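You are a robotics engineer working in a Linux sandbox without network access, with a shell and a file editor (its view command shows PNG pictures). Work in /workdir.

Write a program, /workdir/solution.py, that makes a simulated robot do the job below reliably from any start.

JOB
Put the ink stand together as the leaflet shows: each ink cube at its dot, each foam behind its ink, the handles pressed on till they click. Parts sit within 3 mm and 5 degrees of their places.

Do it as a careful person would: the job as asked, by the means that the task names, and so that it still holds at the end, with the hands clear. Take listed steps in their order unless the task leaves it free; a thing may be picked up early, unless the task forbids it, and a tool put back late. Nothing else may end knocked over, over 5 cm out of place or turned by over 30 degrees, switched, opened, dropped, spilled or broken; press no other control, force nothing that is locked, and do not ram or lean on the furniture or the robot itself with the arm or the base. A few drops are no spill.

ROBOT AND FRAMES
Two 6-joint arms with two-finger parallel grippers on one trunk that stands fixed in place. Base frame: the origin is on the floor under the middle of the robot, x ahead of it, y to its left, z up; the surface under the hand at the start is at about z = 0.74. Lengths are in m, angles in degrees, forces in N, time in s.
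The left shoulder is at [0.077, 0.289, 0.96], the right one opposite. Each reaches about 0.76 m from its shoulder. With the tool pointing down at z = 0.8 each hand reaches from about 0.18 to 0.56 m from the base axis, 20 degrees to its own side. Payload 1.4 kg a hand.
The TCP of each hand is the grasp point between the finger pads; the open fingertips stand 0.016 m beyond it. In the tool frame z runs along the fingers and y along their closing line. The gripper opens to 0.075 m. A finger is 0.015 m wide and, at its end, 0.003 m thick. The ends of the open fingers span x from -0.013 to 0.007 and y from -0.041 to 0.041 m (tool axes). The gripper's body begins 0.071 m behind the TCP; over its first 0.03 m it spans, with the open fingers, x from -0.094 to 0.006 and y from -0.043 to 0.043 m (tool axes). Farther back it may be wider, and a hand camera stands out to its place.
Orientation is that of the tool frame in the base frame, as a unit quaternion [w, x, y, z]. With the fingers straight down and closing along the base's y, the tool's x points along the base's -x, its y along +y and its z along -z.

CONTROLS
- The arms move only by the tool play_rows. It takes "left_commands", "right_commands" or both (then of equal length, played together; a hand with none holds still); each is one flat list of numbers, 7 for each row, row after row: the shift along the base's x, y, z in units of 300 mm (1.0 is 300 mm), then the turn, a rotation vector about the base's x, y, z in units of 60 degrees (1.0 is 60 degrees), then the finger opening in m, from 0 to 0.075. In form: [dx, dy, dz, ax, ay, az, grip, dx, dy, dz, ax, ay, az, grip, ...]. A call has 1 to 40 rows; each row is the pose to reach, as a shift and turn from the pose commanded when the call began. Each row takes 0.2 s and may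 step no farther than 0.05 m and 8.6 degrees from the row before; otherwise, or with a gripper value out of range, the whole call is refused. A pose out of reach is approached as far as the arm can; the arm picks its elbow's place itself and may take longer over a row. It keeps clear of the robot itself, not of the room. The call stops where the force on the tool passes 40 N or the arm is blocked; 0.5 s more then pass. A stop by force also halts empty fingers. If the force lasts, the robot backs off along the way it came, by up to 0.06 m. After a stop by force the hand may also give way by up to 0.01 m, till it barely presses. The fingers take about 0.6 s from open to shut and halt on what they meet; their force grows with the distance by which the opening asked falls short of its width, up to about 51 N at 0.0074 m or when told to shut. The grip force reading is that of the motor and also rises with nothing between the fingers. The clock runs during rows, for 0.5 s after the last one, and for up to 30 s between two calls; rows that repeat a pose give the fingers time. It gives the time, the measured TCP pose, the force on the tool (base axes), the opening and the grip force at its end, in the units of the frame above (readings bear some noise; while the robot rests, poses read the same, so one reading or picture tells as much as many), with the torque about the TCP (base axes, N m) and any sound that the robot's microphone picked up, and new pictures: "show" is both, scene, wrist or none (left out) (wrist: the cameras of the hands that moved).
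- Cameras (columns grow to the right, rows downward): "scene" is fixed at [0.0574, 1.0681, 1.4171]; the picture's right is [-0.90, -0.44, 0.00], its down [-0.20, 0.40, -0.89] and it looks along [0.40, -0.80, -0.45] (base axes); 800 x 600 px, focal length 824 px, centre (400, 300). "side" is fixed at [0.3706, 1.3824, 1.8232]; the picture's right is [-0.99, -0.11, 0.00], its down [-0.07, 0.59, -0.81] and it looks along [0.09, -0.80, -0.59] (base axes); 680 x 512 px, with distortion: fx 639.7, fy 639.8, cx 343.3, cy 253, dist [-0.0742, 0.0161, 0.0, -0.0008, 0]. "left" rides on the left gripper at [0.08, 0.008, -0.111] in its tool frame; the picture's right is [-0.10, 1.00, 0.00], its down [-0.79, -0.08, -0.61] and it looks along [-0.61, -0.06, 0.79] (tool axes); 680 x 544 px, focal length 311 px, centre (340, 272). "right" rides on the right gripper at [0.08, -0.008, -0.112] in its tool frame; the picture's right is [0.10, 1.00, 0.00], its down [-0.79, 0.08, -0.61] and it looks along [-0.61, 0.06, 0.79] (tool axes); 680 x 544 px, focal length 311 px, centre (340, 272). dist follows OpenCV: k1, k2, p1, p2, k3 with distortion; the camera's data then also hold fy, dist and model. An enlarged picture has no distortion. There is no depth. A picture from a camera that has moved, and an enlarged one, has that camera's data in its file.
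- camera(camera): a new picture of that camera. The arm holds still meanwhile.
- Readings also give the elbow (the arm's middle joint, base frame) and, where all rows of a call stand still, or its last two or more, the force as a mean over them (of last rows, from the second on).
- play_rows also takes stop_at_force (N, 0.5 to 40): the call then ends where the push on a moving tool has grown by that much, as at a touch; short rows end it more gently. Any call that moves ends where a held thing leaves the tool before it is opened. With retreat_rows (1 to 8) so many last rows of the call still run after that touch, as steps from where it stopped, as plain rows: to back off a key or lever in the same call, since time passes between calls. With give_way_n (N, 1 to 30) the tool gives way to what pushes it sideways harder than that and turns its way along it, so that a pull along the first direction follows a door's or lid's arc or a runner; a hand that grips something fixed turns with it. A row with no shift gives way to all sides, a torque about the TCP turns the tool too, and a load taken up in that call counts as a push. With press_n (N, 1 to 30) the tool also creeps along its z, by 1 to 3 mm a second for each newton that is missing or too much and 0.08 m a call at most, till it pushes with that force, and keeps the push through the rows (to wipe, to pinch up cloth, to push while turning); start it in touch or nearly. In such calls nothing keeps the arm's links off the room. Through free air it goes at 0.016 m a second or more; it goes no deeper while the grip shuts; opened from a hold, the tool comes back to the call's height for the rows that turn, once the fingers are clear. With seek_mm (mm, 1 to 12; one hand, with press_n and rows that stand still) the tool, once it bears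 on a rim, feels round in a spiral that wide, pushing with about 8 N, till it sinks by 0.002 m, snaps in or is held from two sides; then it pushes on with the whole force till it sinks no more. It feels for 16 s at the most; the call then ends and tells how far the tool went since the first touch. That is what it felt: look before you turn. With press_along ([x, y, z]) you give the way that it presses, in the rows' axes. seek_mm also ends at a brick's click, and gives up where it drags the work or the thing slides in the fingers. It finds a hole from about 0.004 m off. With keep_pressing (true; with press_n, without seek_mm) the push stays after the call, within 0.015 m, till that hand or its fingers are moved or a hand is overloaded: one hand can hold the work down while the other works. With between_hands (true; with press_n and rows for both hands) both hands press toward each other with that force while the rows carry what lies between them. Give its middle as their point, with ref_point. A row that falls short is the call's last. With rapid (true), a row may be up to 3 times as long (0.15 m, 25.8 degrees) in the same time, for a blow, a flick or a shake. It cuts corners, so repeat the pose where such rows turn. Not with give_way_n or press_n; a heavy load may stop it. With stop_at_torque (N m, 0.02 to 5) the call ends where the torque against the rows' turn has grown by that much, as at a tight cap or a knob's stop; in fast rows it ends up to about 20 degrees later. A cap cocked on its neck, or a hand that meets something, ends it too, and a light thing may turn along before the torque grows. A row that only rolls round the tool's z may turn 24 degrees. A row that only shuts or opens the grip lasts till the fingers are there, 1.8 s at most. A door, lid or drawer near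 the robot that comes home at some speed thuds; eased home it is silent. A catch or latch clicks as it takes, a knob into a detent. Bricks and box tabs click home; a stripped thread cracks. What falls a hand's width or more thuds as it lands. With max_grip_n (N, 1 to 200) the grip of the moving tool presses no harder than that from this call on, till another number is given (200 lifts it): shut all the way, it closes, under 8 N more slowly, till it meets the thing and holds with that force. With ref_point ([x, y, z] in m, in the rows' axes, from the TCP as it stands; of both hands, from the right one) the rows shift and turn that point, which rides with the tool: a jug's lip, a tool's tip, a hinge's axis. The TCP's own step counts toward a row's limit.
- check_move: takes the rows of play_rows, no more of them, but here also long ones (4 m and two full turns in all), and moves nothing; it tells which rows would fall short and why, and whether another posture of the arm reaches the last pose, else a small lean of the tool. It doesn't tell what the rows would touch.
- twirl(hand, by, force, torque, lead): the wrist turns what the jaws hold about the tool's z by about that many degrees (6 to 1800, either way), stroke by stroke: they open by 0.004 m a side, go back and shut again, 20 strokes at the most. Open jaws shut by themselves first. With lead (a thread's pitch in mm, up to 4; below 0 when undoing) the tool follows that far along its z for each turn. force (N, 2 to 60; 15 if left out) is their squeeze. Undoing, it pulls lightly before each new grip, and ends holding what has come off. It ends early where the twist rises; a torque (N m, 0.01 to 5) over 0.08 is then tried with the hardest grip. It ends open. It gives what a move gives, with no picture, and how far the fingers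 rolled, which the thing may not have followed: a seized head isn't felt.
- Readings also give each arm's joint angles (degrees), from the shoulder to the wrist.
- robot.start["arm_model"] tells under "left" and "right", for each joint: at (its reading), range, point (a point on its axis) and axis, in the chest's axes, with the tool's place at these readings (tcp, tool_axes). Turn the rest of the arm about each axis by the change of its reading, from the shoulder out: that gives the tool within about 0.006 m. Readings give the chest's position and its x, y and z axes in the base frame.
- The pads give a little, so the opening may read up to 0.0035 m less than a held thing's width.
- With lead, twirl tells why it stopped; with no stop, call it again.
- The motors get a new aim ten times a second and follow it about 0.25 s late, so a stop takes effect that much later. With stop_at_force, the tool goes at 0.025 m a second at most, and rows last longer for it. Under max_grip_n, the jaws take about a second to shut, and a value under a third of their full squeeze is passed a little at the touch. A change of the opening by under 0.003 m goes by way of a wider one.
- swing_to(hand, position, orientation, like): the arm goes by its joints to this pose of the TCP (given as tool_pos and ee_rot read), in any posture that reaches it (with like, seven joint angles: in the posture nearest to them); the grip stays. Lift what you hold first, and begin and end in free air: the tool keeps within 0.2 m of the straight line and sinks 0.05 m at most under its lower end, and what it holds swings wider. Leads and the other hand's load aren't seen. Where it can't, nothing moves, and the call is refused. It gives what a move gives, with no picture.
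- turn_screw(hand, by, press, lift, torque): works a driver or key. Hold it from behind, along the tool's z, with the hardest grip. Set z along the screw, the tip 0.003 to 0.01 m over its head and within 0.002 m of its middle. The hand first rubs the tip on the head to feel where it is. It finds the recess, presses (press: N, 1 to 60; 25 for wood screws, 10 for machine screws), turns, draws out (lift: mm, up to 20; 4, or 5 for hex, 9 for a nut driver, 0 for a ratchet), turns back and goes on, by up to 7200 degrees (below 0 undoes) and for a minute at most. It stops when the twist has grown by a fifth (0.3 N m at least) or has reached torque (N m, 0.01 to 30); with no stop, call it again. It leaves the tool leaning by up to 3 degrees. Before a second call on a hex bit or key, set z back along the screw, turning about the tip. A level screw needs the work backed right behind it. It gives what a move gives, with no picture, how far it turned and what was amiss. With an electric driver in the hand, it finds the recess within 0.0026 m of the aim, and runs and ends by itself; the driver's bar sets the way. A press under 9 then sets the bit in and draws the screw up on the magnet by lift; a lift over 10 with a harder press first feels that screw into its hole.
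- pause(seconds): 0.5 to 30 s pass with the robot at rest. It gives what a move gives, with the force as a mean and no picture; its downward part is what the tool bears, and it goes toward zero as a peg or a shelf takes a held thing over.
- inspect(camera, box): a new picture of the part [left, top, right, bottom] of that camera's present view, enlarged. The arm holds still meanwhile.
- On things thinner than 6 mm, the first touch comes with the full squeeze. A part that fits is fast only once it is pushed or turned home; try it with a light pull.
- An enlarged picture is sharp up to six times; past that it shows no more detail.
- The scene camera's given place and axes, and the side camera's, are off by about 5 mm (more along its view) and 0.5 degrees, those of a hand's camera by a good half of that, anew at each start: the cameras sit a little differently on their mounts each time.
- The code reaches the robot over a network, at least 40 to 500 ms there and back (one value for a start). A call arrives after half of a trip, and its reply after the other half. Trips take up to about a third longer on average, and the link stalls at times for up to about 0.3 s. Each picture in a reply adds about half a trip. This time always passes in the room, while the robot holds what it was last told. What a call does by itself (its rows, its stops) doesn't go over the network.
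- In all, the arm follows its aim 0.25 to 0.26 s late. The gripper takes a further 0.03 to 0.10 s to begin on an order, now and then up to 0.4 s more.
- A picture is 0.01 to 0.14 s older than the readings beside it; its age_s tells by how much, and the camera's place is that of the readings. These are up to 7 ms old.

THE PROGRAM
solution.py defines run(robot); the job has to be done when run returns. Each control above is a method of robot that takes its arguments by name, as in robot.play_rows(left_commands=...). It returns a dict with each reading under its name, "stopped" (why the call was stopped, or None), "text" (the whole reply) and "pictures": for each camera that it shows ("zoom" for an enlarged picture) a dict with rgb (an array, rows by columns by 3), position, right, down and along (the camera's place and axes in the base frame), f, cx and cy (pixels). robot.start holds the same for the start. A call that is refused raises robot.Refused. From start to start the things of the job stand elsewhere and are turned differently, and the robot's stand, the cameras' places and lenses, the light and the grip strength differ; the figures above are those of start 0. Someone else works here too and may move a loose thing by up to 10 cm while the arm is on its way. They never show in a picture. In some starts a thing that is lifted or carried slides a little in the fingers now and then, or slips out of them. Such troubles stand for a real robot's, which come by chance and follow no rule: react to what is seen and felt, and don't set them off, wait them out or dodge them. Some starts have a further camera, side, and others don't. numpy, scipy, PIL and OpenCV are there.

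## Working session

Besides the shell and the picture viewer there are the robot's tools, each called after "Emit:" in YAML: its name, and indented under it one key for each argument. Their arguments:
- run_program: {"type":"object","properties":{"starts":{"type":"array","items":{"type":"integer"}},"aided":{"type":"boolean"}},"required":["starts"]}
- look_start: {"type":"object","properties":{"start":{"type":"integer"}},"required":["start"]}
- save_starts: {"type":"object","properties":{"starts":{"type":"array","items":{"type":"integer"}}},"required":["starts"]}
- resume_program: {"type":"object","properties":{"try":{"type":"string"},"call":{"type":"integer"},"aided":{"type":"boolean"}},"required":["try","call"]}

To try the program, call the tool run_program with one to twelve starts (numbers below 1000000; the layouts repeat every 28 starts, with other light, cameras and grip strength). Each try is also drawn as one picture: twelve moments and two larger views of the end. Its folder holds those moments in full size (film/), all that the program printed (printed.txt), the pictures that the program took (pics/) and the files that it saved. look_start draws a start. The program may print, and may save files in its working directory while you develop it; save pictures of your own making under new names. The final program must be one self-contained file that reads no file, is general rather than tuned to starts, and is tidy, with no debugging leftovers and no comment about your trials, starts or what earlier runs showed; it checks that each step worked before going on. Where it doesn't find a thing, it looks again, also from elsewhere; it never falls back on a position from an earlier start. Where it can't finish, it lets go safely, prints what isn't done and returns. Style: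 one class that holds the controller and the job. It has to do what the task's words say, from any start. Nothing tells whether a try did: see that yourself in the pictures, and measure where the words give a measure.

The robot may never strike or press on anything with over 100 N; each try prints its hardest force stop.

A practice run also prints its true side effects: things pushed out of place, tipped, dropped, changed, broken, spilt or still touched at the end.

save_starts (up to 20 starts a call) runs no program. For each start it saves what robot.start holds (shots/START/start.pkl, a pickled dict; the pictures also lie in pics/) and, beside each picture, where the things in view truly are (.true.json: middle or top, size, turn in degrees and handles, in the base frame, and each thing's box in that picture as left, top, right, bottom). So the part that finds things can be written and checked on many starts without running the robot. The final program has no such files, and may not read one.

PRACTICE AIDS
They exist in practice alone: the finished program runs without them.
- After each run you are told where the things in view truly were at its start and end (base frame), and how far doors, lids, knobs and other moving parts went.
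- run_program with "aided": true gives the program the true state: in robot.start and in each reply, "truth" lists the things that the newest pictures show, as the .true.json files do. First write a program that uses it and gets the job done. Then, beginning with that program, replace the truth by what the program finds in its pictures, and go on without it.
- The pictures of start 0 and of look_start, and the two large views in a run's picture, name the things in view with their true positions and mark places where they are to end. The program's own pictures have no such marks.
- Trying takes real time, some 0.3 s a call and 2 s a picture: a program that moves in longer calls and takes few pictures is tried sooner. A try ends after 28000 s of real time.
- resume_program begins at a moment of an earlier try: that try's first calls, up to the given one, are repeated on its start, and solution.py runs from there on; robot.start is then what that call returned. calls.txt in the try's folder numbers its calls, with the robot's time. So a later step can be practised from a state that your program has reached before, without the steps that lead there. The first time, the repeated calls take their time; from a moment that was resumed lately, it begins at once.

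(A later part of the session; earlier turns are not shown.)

```bash
cd /workdir/dev; sed -n 1,200p model.py; ls ../runs/029_start134 | grep -v -E "^(L|S|A)[0-9]" 
```

```text
from fit import *


# ---------------------------------------------------------------- the kit, as the leaflet shows it (mm)

TABLE = 0.74
BOARD_TOP = TABLE + 9 * MM
BASE_TOP = BOARD_TOP + 22 * MM
ROW = (-60, 0, 60)
SIDES = (-102, 102)
POCKET_X, POCKET_DEPTH, DOT_X, SLOT_X = -32, 10, -60, 35
TENON, SHOULDER, BAR_HEIGHT, WELL_DEPTH, FOAM_HEIGHT = 12, 57, 12, 5, 15
# Where the board's holders and rests carry the tall and the long parts.
HOMES = {"upright": [(-2, 200, -20), (-2, 280, -20)], "bar": [(113, 232, -12)]}
# On the uprights' holders, once they are empty, the bar is in easy reach and has room for the fingers beneath it.
PERCH = (-2, 273, -8)


def foam_shape(scale=1.0):
    radius, half = 15.85 * scale, FOAM_HEIGHT / 2
    return turned([(radius, half * (1 - scale)), (radius, half * (1 + scale))], [(0, 1)], sharp=(0, 1))


def handle_shape(foot=0):
    profile = [(15, 0), (15, 9), (13.5, 11), (5.6, 11.01), (5.6, 16), (7, 19), (6.1, 21.6),
               (10.2, 37.2), (10.2, 56.3), (7.5, 63)]
    pad = shape([circle((0, 0, foot + 2.5), 15, (1, 0), (1, 0))])
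    return joined(turned(np.array(profile) + (0, foot), [(0, 2), (3, 6), (6, 9)]), pad)


# The base and the board have their origin in the top of the base's middle, the parts in their foot.
# A dauber is a handle that has clicked on its foam.
SHAPES = {
    "table": shape(solids=block((0, 0, -50), (2000, 2000, 100)).solids),
    "plinth": shape(solids=block((0, 0, 50), (330, 1000, 100)).solids),
    "base": joined(
        block((0, 0, -11), (140, 240, 22), tone=1, pitch=5),
        *[square_rim((POCKET_X, y, 0), 16.8, 16.8) for y in ROW],
        *[square_rim((SLOT_X, y, 0), 15.5, 6.5) for y in SIDES],
        shape([circle((DOT_X, y, 0.1), 7.1, (0, 1), (0, 1), pitch=2) for y in ROW])),
    "board": block((73, 0, -26.5), (310, 720, 9), radius=1.5, pitch=12),
    "stops": joined(
        *[block((x, y, -15), (70, 32, 14)) for x, y, _ in HOMES["upright"]],
        *[block((113, 232 + y, -17), (70, 8, 10)) for y in (-70, 70)],
        *[shape(solids=block((x, 0, -17), (8.5, 80, 10)).solids) for x in (-76.2, 76.2)],
        *[shape(solids=block((0, y, -17), (70, 8.5, 10)).solids) for y in (-126.2, 126.2)]),
    "cube": joined(
        block((0, 0, 6.5), (32, 32, 13), 2.0), block((0, 0, 17.5), (32, 32, 9), 2.0),
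        shape([circle((0, 0, 22.1), radius, (0, 1), (0, 1), pitch=2) for radius in (5.9, 9.1)])),
    "upright": joined(
        block((0, 0, 34.5), (50, 12, 45), 0.9),
        block((0, 0, 6.5), (30, 12, 13), 0.9), block((0, 0, 62.5), (30, 12, 13), 0.9),
        shape([line((side * x, -5, 34.5 + end * z), (side * x, 5, 34.5 + end * z), side * X, end * Z, pitch=2)
               for x, z in ((24.7, 22.2), (14.7, 34.2)) for side in (-1, 1) for end in (-1, 1)])),
    "bar": joined(
        block((0, 0, 6), (54, 240, BAR_HEIGHT), tone=1, pitch=4),
        *[square_rim((0, y, BAR_HEIGHT), 15.5, 6.6) for y in SIDES],
        shape([circle((0, y, BAR_HEIGHT), 17.2, (0, 1), (-1, 0), tone=-1) for y in ROW])),
    "foam": foam_shape(),
    "handle": handle_shape(),
    "dauber": joined(foam_shape(), handle_shape(FOAM_HEIGHT)),
}


def rings(*circles, centre=(0, 0, 0)):
    """Points on level circles, each given by its radius and its height."""
    angle = np.arange(16) * np.pi / 8
    return np.vstack([np.c_[r * np.cos(angle), r * np.sin(angle), h + 0 * angle] + centre for r, h in circles]) * MM


def grip(width, height, yaw=0, offset=0, cost=0):
    """A place for the finger pads on a part; they close along the y of its pose."""
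    return Record(width=width, pose=frame(yaw=yaw) @ frame((offset * MM, 0, height * MM)), offset=offset, cost=cost)


def resting(kind, turn):
    """The pose of a part that is turned so and lies on a floor, with its middle over the origin."""
    points = apply(turn, np.vstack([piece.points for piece in SHAPES[kind].solids]))
    return shifted(turn, -np.r_[(points.min(0) + points.max(0))[:2] / 2, points[:, 2].min()])


def part_facts(kind, height, turns, squeeze, skin, grips, tipped=(), flips=False, feet=(0,), rocks=0):
    """What there is to know about a kind of part.

    turns: in how many yaws it looks the same; flips: whether it does upside down too;
    squeeze: the grip force (N); skin: circles on which its colour shows;
    tipped: pitch and roll of the ways in which it can lie; feet: the y of what must find its seat;
    rocks: the tilt from which it surely falls back on the face that it lay on.
    """
    alike = [frame(yaw=360 * k / turns) for k in range(turns)]
    alike += [frame(height * MM * Z, roll=180) @ turn for turn in alike if flips]
    rests = [resting(kind, frame(pitch=pitch, roll=roll)) for pitch, roll in [(0, 0), *tipped]]
    return Record(middle=height / 2 * MM * Z, turns=turns, alike=alike, grips=grips, squeeze=squeeze,
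                  skin=rings(*skin), rests=rests, feet=np.outer(feet, Y) * MM, rocks=rocks)


ROUND = 24
# In the order of the leaflet's steps.
PARTS = {
    "cube": part_facts("cube", height=22, turns=4, squeeze=25, skin=[(12, 22), (16.5, 17.5)],
                       grips=[grip(32, 14.5), grip(32, 7.5, cost=1)], tipped=[(90, 0), (180, 0)], rocks=24),
    "upright": part_facts("upright", height=69, turns=2, squeeze=40, skin=[(6, 35), (6, 45)],
                          grips=[grip(12, 45), grip(12, 45, offset=14, cost=2), grip(12, 45, offset=-14, cost=2),
                                 grip(50, 45, yaw=90, cost=3)], tipped=[(0, 90), (90, 0)], flips=True),
    "bar": part_facts("bar", height=12, turns=2, squeeze=40, skin=[(24, 12)],
                      grips=[grip(54, -2, yaw=90, offset=y) for y in range(-100, 101, 20)], feet=SIDES),
    "foam": part_facts("foam", height=15, turns=ROUND, squeeze=6, skin=[(11, 15), (16, 7.5)],
                       grips=[grip(32, 12)], tipped=[(90, 0)], flips=True, rocks=35),
    "dauber": part_facts("dauber", height=78, turns=ROUND, squeeze=40, skin=[(16, 11), (11, 0)],
                         grips=[grip(20, 59)], tipped=[(95.7, 0)], rocks=8),
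    "handle": part_facts("handle", height=63, turns=ROUND, squeeze=40, skin=[(10.2, 47)],
                         grips=[grip(20, 44)], tipped=[(95.8, 0)], rocks=12),
}
COUNTS = {"bar": 1, "upright": 2, "cube": 3, "foam": 3, "handle": 3}
INKED = ("cube", "foam", "dauber")


def yaws_for(kind, way, step):
    """Turns about the vertical, so many degrees apart, for a part that stands or lies in some way."""
    return np.arange(0, 360 // PARTS[kind].turns if abs(way[2, 2]) > 0.999 else 360, step)


def middle_of(part):
    return apply(part.pose, PARTS[part.kind].middle)


def lowest_of(part):
    return min(piece.low[2] for piece in placed_solids([part]))


def unspun(item, pose):
    """A new pose for a thing; a round one keeps its turn about its own axis."""
    if item.kind in PARTS and PARTS[item.kind].turns == ROUND:
        return pose @ frame(yaw=yaw_of(inv(pose) @ item.pose))
    return pose


def swivelled(part, **angles):
    """The pose of a part after a turn about its middle, in the outer frame's axes."""
    return frame(middle_of(part), **angles) @ frame(-middle_of(part)) @ part.pose


def seat_on(on, position, sink):
    """A place for a part's foot on another thing, so many mm under the mouth that leads to it."""
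    return Record(on=on, offset=frame((np.array(position) - sink * Z) * MM), sink=sink)


def place_of(seat):
    return seat.on.pose @ seat.offset


# ---------------------------------------------------------------- the hand

# The widest opening, and the middle of the finger pads in the tool's axes.
OPEN = 0.075
PAD = np.array([-1, 0, 10]) * MM


def fingertips(tool, width=0):
    return apply(tool, np.array([(x, side * width / 2, 16) for x in (-4, 6.5) for side in (-1, 1)]) * MM)


def placing(part, seat, grasp):
    """The tool pose that puts a part in a seat; on the table, it may rock the last of a turn by itself."""
    pose = place_of(seat)
    tool, rocks = pose @ inv(grasp), 0 if seat is part.seat else PARTS[part.kind].rocks
    lean = np.degrees(np.arctan2(-tool[2, 0], -tool[2, 2]))
    short = np.clip(lean - np.clip(lean, -30, 35), -rocks, rocks)
    if short:
        tool = tool @ frame(pitch=short)
        tool[2, 3] += lowest_of(at_pose(part, pose)) - lowest_of(at_pose(part, tool @ grasp))
    return tool


def depth_of(part, tool):
    """How far below the top of a part the fingertips reach, in mm."""
    return (max(piece.high[2] for piece in placed_solids([part])) - fingertips(tool)[:, 2].min()) / MM


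def finger_shape(side):
    """One finger in the tool's axes, with its inner face at y = 0."""
    def at(*points):
        return np.array(points, float) * (1, side, 1)

    tip = at(*[(x, y, 16.3) for x in (-4, 6.5) for y in (0, 3)])
    knee = at(*[(x, y, -7) for x in (-24, 6.5) for y in (0, 7.3)])
    root = at(*[(x, y, z) for x, z in ((-60, -48), (6.5, -48), (6.5, -71), (-94, -71)) for y in (0, 24)])
    outer = [at((6.5, 3.53, 13), (6.5, 6.75, -5)), at((6.5, 7.88, -11), (6.5, 19.26, -38))]
    inner = [at((-6.32, 0, 12), (-15.22, 0, 2)), at((-18.11, 0, -2), (-31.39, 0, -24))]
    edges = [line(*ends, X, side * Y, tone=1, pitch=2) for ends in outer]
    edges += [line(*ends, -side * Y, unit(Z - X), tone=1, pitch=2) for ends in inner]
    edges += [line(*at((6.5, 0.7, 16), (6.5, 2.5, 16)), X, Z, tone=1, pitch=0.6)]
    return shape(edges, solids=[solid(np.vstack([tip, knee])), solid(np.vstack([knee, root]))])


FINGERS = {side: finger_shape(side) for side in (-1, 1)}
PALM = shape(solids=block((-44, 0, -130), (104, 100, 146)).solids)
HAND_CAMERA = shape(solids=block((61, 0, -120), (106, 50, 44)).solids)


calls.txt
film
film.png
log.txt
pics
printed.txt
solution.py
```

```bash
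cd /workdir/runs; grep -E "^ \* (end|slid|pressed)" 029_start134/log.txt 029_start132/log.txt | cut -c1-140
```

```text
029_start134/log.txt: * slid [0.3 -0.4 3.7 | -0.5 -0.7 0.0] True 
029_start134/log.txt: * end cube placed [1.0 -0.3 0.0 | -0.0 -0.0 0.0] 0.77 cpu=4
029_start134/log.txt: * slid [1.3 0.7 4.7 | -0.0 -1.4 0.1] True 
029_start134/log.txt: * end cube placed [1.1 0.8 -0.0 | 0.0 -0.0 0.1] 0.80 cpu=5
029_start134/log.txt: * slid [0.4 1.1 2.4 | -0.0 -0.3 0.2] True 
029_start134/log.txt: * end cube placed [0.0 0.9 0.0 | 0.0 -0.0 -0.1] 0.91 cpu=4
029_start134/log.txt: * slid [-0.5 -0.0 0.3 | -0.0 0.1 0.1] True 
029_start134/log.txt: * end upright placed [-0.2 -0.2 -0.0 | -0.0 0.0 0.1] 0.73 cpu=4
029_start134/log.txt: * slid [-1.3 0.1 -0.1 | 0.1 0.6 0.1] True 
029_start134/log.txt: * end upright placed [-0.4 0.0 -0.0 | 0.0 -0.0 0.1] 0.75 cpu=4
029_start134/log.txt: * end bar NOT PLACED [-40.5 272.6 -53.0 | 0.0 0.0 -0.0] 0.76 cpu=10
029_start134/log.txt: * slid [0.1 -0.1 0.6 | 0.1 0.2 -0.2] True 
029_start134/log.txt: * end bar placed [-0.1 -0.1 -0.0 | -0.0 0.0 -0.1] 0.79 cpu=10
029_start134/log.txt: * end foam NOT PLACED [-55.0 -301.7 -74.0 | 0.0 -0.0 0.2] 0.79 cpu=6
029_start134/log.txt: * slid [-0.9 0.3 0.5 | 0.0 0.2 0.1] True 0.977
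029_start134/log.txt: * end foam placed [-0.4 0.5 0.0 | 0.0 0.0 0.1] 0.86 cpu=12
029_start134/log.txt: * slid [1.7 0.5 1.5 | 0.1 -0.4 0.2] True 0.966
029_start134/log.txt: * end foam placed [1.8 0.5 -0.0 | 0.0 -0.0 -0.1] 0.86 cpu=7
029_start134/log.txt: * slid [-0.0 -0.1 1.4 | -0.1 -0.5 0.0] True 0.959
029_start134/log.txt: * end foam placed [1.5 0.1 0.0 | -0.0 -0.0 -0.0] 0.82 cpu=6
029_start134/log.txt: * pressed dauber [0.6 1.4 0.6 | 0.4 -0.2 0.5] True
029_start134/log.txt: * end dauber placed [1.1 1.8 0.0 | 0.0 0.0 0.1] 0.74 cpu=4
029_start134/log.txt: * pressed dauber [1.2 0.7 1.0 | -0.1 0.3 -0.2] True
029_start134/log.txt: * end dauber placed [1.9 0.9 0.0 | -0.0 -0.0 -0.1] 0.80 cpu=5
029_start134/log.txt: * pressed dauber [1.4 0.3 1.0 | -0.2 0.1 -0.1] True
029_start134/log.txt: * end dauber placed [1.2 0.1 -0.0 | -0.0 -0.0 -0.0] 0.80 cpu=6
029_start132/log.txt: * slid [0.9 0.2 2.0 | -0.0 -1.1 -0.0] True 
029_start132/log.txt: * end cube placed [0.3 0.4 0.0 | -0.0 -0.0 0.1] 0.77 cpu=4
029_start132/log.txt: * slid [0.0 0.5 1.8 | -0.2 -0.4 0.3] True 
029_start132/log.txt: * end cube placed [-0.2 0.7 0.0 | 0.0 -0.0 0.3] 0.82 cpu=5
029_start132/log.txt: * slid [0.4 0.7 0.2 | -0.2 -0.1 0.1] True 
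029_start132/log.txt: * end cube placed [0.3 0.9 -0.0 | -0.0 -0.0 0.4] 0.90 cpu=5
029_start132/log.txt: * slid [-1.0 -0.2 1.3 | 0.2 0.3 0.0] True 
029_start132/log.txt: * end upright placed [0.2 -0.2 -0.0 | 0.0 -0.0 -0.0] 0.79 cpu=5
029_start132/log.txt: * slid [0.7 -0.4 -0.2 | 0.2 -0.2 0.4] True 
029_start132/log.txt: * end upright placed [0.0 -0.5 0.0 | 0.0 0.0 0.1] 0.79 cpu=4
029_start132/log.txt: * end bar NOT PLACED [-39.9 272.1 -53.0 | 0.0 0.0 0.1] 0.69 cpu=10
029_start132/log.txt: * slid [0.3 -0.3 -0.2 | 0.1 0.2 -0.0] True 
029_start132/log.txt: * end bar placed [0.7 -0.2 -0.0 | -0.0 -0.0 0.1] 0.72 cpu=11
029_start132/log.txt: * slid [0.7 1.4 0.5 | 0.2 -0.1 0.1] True 0.975
029_start132/log.txt: * end foam placed [1.4 1.7 0.0 | -0.0 0.0 -0.1] 0.78 cpu=9
029_start132/log.txt: * slid [-0.4 0.7 1.8 | 0.1 -0.3 0.2] True 0.964
029_start132/log.txt: * end foam placed [-0.6 1.0 0.0 | -0.0 0.0 -0.1] 0.84 cpu=6
029_start132/log.txt: * slid [-0.7 1.2 1.0 | 0.1 0.1 0.2] True 0.974
029_start132/log.txt: * end foam placed [-0.5 1.5 0.0 | -0.0 -0.0 0.2] 0.76 cpu=7
029_start132/log.txt: * pressed dauber [0.4 1.4 0.5 | -0.1 -0.1 0.1] True
029_start132/log.txt: * end dauber placed [0.8 1.6 0.0 | 0.0 0.0 0.1] 0.80 cpu=5
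029_start132/log.txt: * pressed dauber [-1.0 1.0 0.6 | -0.2 0.3 0.2] True
029_start132/log.txt: * end dauber placed [-0.0 1.3 0.0 | 0.0 -0.0 -0.0] 0.85 cpu=5
029_start132/log.txt: * pressed dauber [-0.7 1.3 1.1 | -0.0 0.2 0.2] True
029_start132/log.txt: * end dauber placed [-0.4 1.2 0.0 | 0.0 -0.0 -0.0] 0.83 cpu=6
```

```bash
cd /workdir; f=$(ls shots/*/pics/*scene*.true.json | head -1); head -c 1200 $f; echo; grep -h "truth dauber" runs/025_start*/log.txt | head -5; ls runs/029_start134/film
```

```text
{"time_s": 0.0, "things": [{"name": "beech upright", "centre": [0.49, 0.245, 0.785], "size": [0.012, 0.05, 0.069], "yaw": -90.0, "tilt": 0, "foot_top_z": [0.751, 0.82], "box": [368, 386, 405, 432]}, {"name": "beech upright", "centre": [0.49, 0.325, 0.785], "size": [0.012, 0.05, 0.069], "yaw": -90.0, "tilt": 0, "foot_top_z": [0.751, 0.82], "box": [338, 417, 378, 466]}, {"name": "well bar", "centre": [0.605, 0.277, 0.765], "size": [0.24, 0.054, 0.012], "yaw": -90.0, "tilt": 0, "foot_top_z": [0.759, 0.771], "box": [233, 367, 361, 474]}, {"name": "mint green ink cube", "centre": [0.47, -0.198, 0.76], "size": [0.032, 0.032, 0.022], "yaw": -90.0, "tilt": 0, "foot_top_z": [0.749, 0.771], "box": [499, 289, 522, 310]}, {"name": "mint green blending foam", "centre": [0.535, -0.266, 0.756], "size": [0.032, 0.032, 0.015], "yaw": -90.0, "tilt": 0, "foot_top_z": [0.749, 0.764], "box": [481, 272, 498, 287]}, {"name": "teal ink cube", "centre": [0.47, -0.266, 0.76], "size": [0.032, 0.032, 0.022], "yaw": -90.0, "tilt": 0, "foot_top_z": [0.749, 0.771], "box": [512, 275, 534, 294]}, {"name": "teal blending foam", "centre": [0.535, -0.13, 0.756], "size": [0.032, 0.032, 0.015], "yaw": -90.0, "tilt": 0,
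     truth dauber est-true [-0.3  0.4 -0.2] tilt 1 0.3
     truth dauber est-true [ 0.3 -0.  -0.5] tilt 0 0.0
     truth dauber est-true [-0.5  0.2  0.4] tilt 1 0.5
     truth dauber est-true [ 0.6 -0.1 -0.5] tilt 0 0.0
     truth dauber est-true [ 0.1 -0.5 -0.1] tilt 0 0.2
00_0s.png
01_26s.png
02_63s.png
03_95s.png
04_125s.png
05_166s.png
06_210s.png
07_260s.png
08_339s.png
09_444s.png
10_551s.png
11_652s.png
```

```bash
cd /workdir/dev; sed -n 40,293p geo.py
```

```text
    return np.asarray(points) @ pose[:3, :3].T + pose[:3, 3]


def shifted(pose, shift):
    out = pose.copy()
    out[:3, 3] += shift
    return out


def step_pose(step):
    """Pose from a shift and a rotation vector."""
    pose = np.eye(4)
    pose[:3, :3] = Rotation.from_rotvec(step[3:]).as_matrix()
    pose[:3, 3] = step[:3]
    return pose


def gap(start, end):
    """Shift and rotation vector from one pose to another, in the outer frame's axes."""
    turn = Rotation.from_matrix(end[:3, :3] @ start[:3, :3].T).as_rotvec()
    return np.r_[end[:3, 3] - start[:3, 3], turn]


def moved(pose, step):
    """The pose after a shift and a turn about its own origin, in the outer frame's axes."""
    out = shifted(pose, step[:3])
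    out[:3, :3] = Rotation.from_rotvec(step[3:]).as_matrix() @ pose[:3, :3]
    return out


def yaw_of(pose):
    return np.degrees(np.arctan2(pose[1, 0], pose[0, 0]))


def tilt_of(pose):
    return np.degrees(np.arccos(np.clip(pose[2, 2], -1, 1)))


def unit(vectors):
    return vectors / (np.linalg.norm(vectors, axis=-1, keepdims=True) + 1e-12)


def spread(shift_mm, turn_deg):
    """Standard deviations of a pose, from millimetres and degrees."""
    return np.r_[np.broadcast_to(shift_mm, 3) * MM, np.radians(np.broadcast_to(turn_deg, 3))]


# ---------------------------------------------------------------- shapes (given in mm)
# A shape has edge samples, samples of its turned sides, and convex solids.
# Edge row: point, tangent, normals of both faces, rounding radius, length, tone.
# Side row: radius, height, radial and upward normal, length, tone.
# Tone: +1 where the shape is darker than what is seen beside it, -1 lighter, 0 either.

def edge_rows(points, tangents, first, second, radius, length, tone):
    rows = np.zeros((len(points), 15))
    rows[:, 0:3], rows[:, 3:6] = np.asarray(points) * MM, tangents
    rows[:, 6:9], rows[:, 9:12] = first, second
    rows[:, 12:] = radius * MM, length * MM, tone
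    return rows


def line(start, end, first, second, radius=0.0, tone=0, pitch=3.0):
    start, end = np.array(start, float), np.array(end, float)
    length = np.linalg.norm(end - start)
    count = max(2, round(length / pitch))
    part = (np.arange(count)[:, None] + 0.5) / count
    return edge_rows(start + part * (end - start), unit(end - start), first, second,
                     radius, length / count, tone)


def circle(centre, radius, first, second, tone=0, pitch=2.5):
    """A level circle; the faces' normals are given as (radial, upward)."""
    count = round(2 * np.pi * radius / pitch)
    angle = 2 * np.pi * np.arange(count) / count
    out = np.c_[np.cos(angle), np.sin(angle), np.zeros(count)]
    return edge_rows(np.array(centre) + radius * out, np.cross(Z, out), first[0] * out + first[1] * Z,
                     second[0] * out + second[1] * Z, 0, pitch / 2, tone)


def solid(points):
    points = np.array(points, float) * MM
    planes = np.unique(ConvexHull(points).equations.round(9), axis=0)
    return Record(points=points, planes=planes)


def shape(edges=(), sides=(), solids=()):
    return Record(edges=np.vstack([np.zeros((0, 15)), *edges]),
                  sides=np.vstack([np.zeros((0, 6)), *sides]), solids=list(solids))


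def joined(*shapes):
    return shape([s.edges for s in shapes], [s.sides for s in shapes],
                 [piece for s in shapes for piece in s.solids])


def block(centre, size, radius=0.0, tone=0, pitch=3.0):
    centre, half, axes = np.array(centre, float), np.array(size) / 2, np.eye(3)
    edges = []
    for along, (a, b) in enumerate([(1, 2), (0, 2), (0, 1)]):
        for sign_a, sign_b in itertools.product((-1, 1), repeat=2):
            first, second = sign_a * axes[a], sign_b * axes[b]
            middle = centre + (first + second) * (half - radius)
            reach = axes[along] * (half - radius - 0.5)
            edges.append(line(middle - reach, middle + reach, first, second, radius, tone, pitch))
    corners = centre + np.array(list(itertools.product((-1, 1), repeat=3))) * half
    return shape(edges, solids=[solid(corners)])


def square_rim(centre, half_x, half_y):
    """The mouth of a rectangular hole in a level face."""
    edges = []
    for out, along, half, reach in ((X, Y, half_x, half_y), (Y, X, half_y, half_x)):
        for sign in (-1, 1):
            middle = np.array(centre) + sign * half * out
            edges.append(line(middle - (reach - 0.7) * along, middle + (reach - 0.7) * along,
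                              Z, -sign * out, tone=-1, pitch=2.0))
    return shape(edges)


def turned(profile, pieces, sharp=(), tone=0):
    """A body of revolution from (radius, height) points; pieces are its convex runs."""
    profile = np.array(profile, float)
    run = np.diff(profile, axis=0)
    normals = np.vstack([(0, -1), unit(run)[:, ::-1] * (1, -1), (0, 1)])
    edges, sides = [], []
    for i, (radius, height) in enumerate(profile):
        below, above = normals[i], normals[i + 1]
        if below[0] * above[1] - below[1] * above[0] > 0:
            ring = circle((0, 0, height), radius, below, above, tone)
            ring[:, 12] = 0 if i in sharp else 0.01 * MM
            edges.append(ring)
    for start, way, normal in zip(profile, run, normals[1:]):
        length = np.linalg.norm(way)
        count = max(1, round(length / 2.0))
        for part in (np.arange(count) + 0.5) / count:
            sides.append([*(start + part * way) * MM, *normal, length / count * MM, tone])
    angle = np.linspace(0, 2 * np.pi, 12, endpoint=False)
    solids = [solid([(r * np.cos(a), r * np.sin(a), h) for r, h in profile[first:last + 1] for a in angle])
              for first, last in pieces]
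    return shape(edges, sides, solids)


def outline(form, eye):
    """Points, tangents, outward ways, lengths and tones of the lines that show from eye."""
    e = form.edges
    sight = unit(eye - e[:, :3])
    first, second = (np.sum(e[:, k:k + 3] * sight, 1) > 0.02 for k in (6, 9))
    bulge = e[:, 6:9] + e[:, 9:12]
    out = unit(np.cross(e[:, 3:6], sight))
    crease = first & second
    # Across a crease, "outward" is the way to the steeper of the two faces.
    steep = np.where(np.abs(e[:, 8:9]) < np.abs(e[:, 11:12]), e[:, 6:9], e[:, 9:12])
    out *= np.sign(np.sum(out * np.where(crease[:, None], steep, bulge), 1, keepdims=True) + 1e-9)
    keep = (first ^ second) | (crease & (e[:, 12] == 0))
    tone = np.where(crease & (e[:, 14] > 0), 0, e[:, 14])
    parts = [np.c_[e[:, :3] + e[:, 12:13] * out, e[:, 3:6], out, e[:, 13], tone][keep]]
    radius, height, radial, upward, length, tone = form.sides.T
    cosine = (radial * radius - upward * (eye[2] - height)) / (radial * np.hypot(*eye[:2]) + 1e-12)
    for sign in (-1, 1):
        angle = np.arctan2(eye[1], eye[0]) + sign * np.arccos(np.clip(cosine, -1, 1))
        c, s = np.cos(angle), np.sin(angle)
        parts.append(np.c_[radius * c, radius * s, height, -upward * c, -upward * s, radial,
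                           radial * c, radial * s, upward, length, tone][np.abs(cosine) < 0.9])
    return np.vstack(parts)


def hidden(points, eye, planes, margin):
    """Which points lie behind or in a convex solid grown by margin, as seen from eye."""
    at_eye = planes[:, :3] @ eye + planes[:, 3] - margin
    slope = (points - eye) @ planes[:, :3].T
    with np.errstate(divide="ignore", invalid="ignore"):
        cross = -at_eye / slope
    enter = np.where(slope < 0, cross, 0).max(1)
    leave = np.where(slope > 0, cross, 1).min(1)
    return np.maximum(enter, 0) < np.minimum(leave, 1)


# ---------------------------------------------------------------- pictures

def project(view, camera, points):
    local = apply(inv(camera), points)
    return local[..., :2] / np.maximum(local[..., 2:], 1e-3) * view.f + view.centre


def make_view(picture):
    camera = np.eye(4)
    axes = np.array([picture["right"], picture["down"], picture["along"]], float).T
    camera[:3, :3] = Rotation.from_matrix(axes).as_matrix()
    camera[:3, 3] = picture["position"]
    rgb = np.ascontiguousarray(picture["rgb"])
    return Record(rgb=rgb, smooth=cv2.GaussianBlur(rgb.astype(np.float32), (0, 0), 0.8), told=camera,
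                  f=float(picture["f"]), centre=np.array([picture["cx"], picture["cy"]]) - 0.5, maps={})


def sample(image, pixels):
    """Bilinear values of an image at an array (n, m, 2) of pixels."""
    pixels = pixels.astype(np.float32)
    chunks = [cv2.remap(image, pixels[i:i + 30000, :, 0], pixels[i:i + 30000, :, 1], cv2.INTER_LINEAR,
                        borderMode=cv2.BORDER_REPLICATE) for i in range(0, len(pixels), 30000)]
    return np.concatenate(chunks)


def visible_lines(camera, bodies, others):
    """The unhidden outline samples of bodies, in the outer frame, each with its body's index."""
    rows = []
    for index, body in enumerate(bodies):
        part = outline(body.shape, apply(inv(body.pose), camera[:3, 3]))
        turn = body.pose[:3, :3].T
        rows.append(np.c_[apply(body.pose, part[:, :3]), part[:, 3:6] @ turn, part[:, 6:9] @ turn,
                          part[:, 9:], np.full(len(part), index)])
    rows = np.vstack(rows)
    rows = rows[apply(inv(camera), rows[:, :3])[:, 2] > 0.03]
    lifted = rows[:, :3] + 0.7 * MM * unit(camera[:3, 3] - rows[:, :3])
    seen = np.ones(len(rows), bool)
    for index, body in enumerate([*bodies, *others]):
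        back = inv(body.pose)
        points, eye = apply(back, lifted), apply(back, camera[:3, 3])
        own = rows[:, 11] == index
        for piece in body.shape.solids:
            if own.any():
                seen[own] &= ~hidden(points[own], eye, piece.planes, -0.9 * MM)
            test = seen & ~own
            seen[test] &= ~hidden(points[test], eye, piece.planes, body.blind)
    return rows[seen]


def image_lines(view, camera, rows, border=4):
    """The samples that fall in a view, with their pixels and image directions."""
    pixel = project(view, camera, rows[:, :3])
    along = project(view, camera, rows[:, :3] + rows[:, 3:6] * rows[:, 9:10]) - pixel
    length = np.linalg.norm(along, axis=1)
    normal = unit(along)[:, ::-1] * (1, -1)
    outward = project(view, camera, rows[:, :3] + 0.1 * MM * rows[:, 6:9]) - pixel
    normal *= np.sign(np.sum(normal * outward, 1, keepdims=True) + 1e-12)
    size = np.array(view.rgb.shape[1::-1])
    keep = np.all((pixel > border) & (pixel < size - 1 - border), 1) & (length > 0.3)
    return rows[keep], pixel[keep], normal[keep], length[keep]


def edge_offsets(view, pixel, normal, length, tone, reach):
    """The three strongest edges within reach pixels along each normal: offsets and strengths."""
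    steps = np.arange(-reach - 2, reach + 3)
    across = pixel[:, None] + steps[None, :, None] * normal[:, None]
    along = (normal[:, ::-1] * (1, -1) * np.clip(length / 3, 0.5, 4)[:, None])[:, None]
    profile = sum(sample(view.smooth, across + k * along) for k in (-1, -0.5, 0, 0.5, 1)) / 5
    slope = (profile[:, 2:] - profile[:, :-2]) / 2
    power = np.linalg.norm(slope, axis=2)
    left, middle, right = power[:, :-2], power[:, 1:-1], power[:, 2:]
    strength = middle / (profile[:, 2:-2].mean(2) + 25)
    strength *= np.where(tone[:, None] * slope[:, 1:-1].sum(2) < 0, 0.25, 1)
    strength *= (middle > left) & (middle >= right)
    offset = steps[2:-2] + 0.5 * (left - right) / np.minimum(left - 2 * middle + right, -1e-6)
    best = np.argsort(-strength, axis=1)[:, :3]
    return np.take_along_axis(offset, best, 1), np.take_along_axis(strength, best, 1)
```

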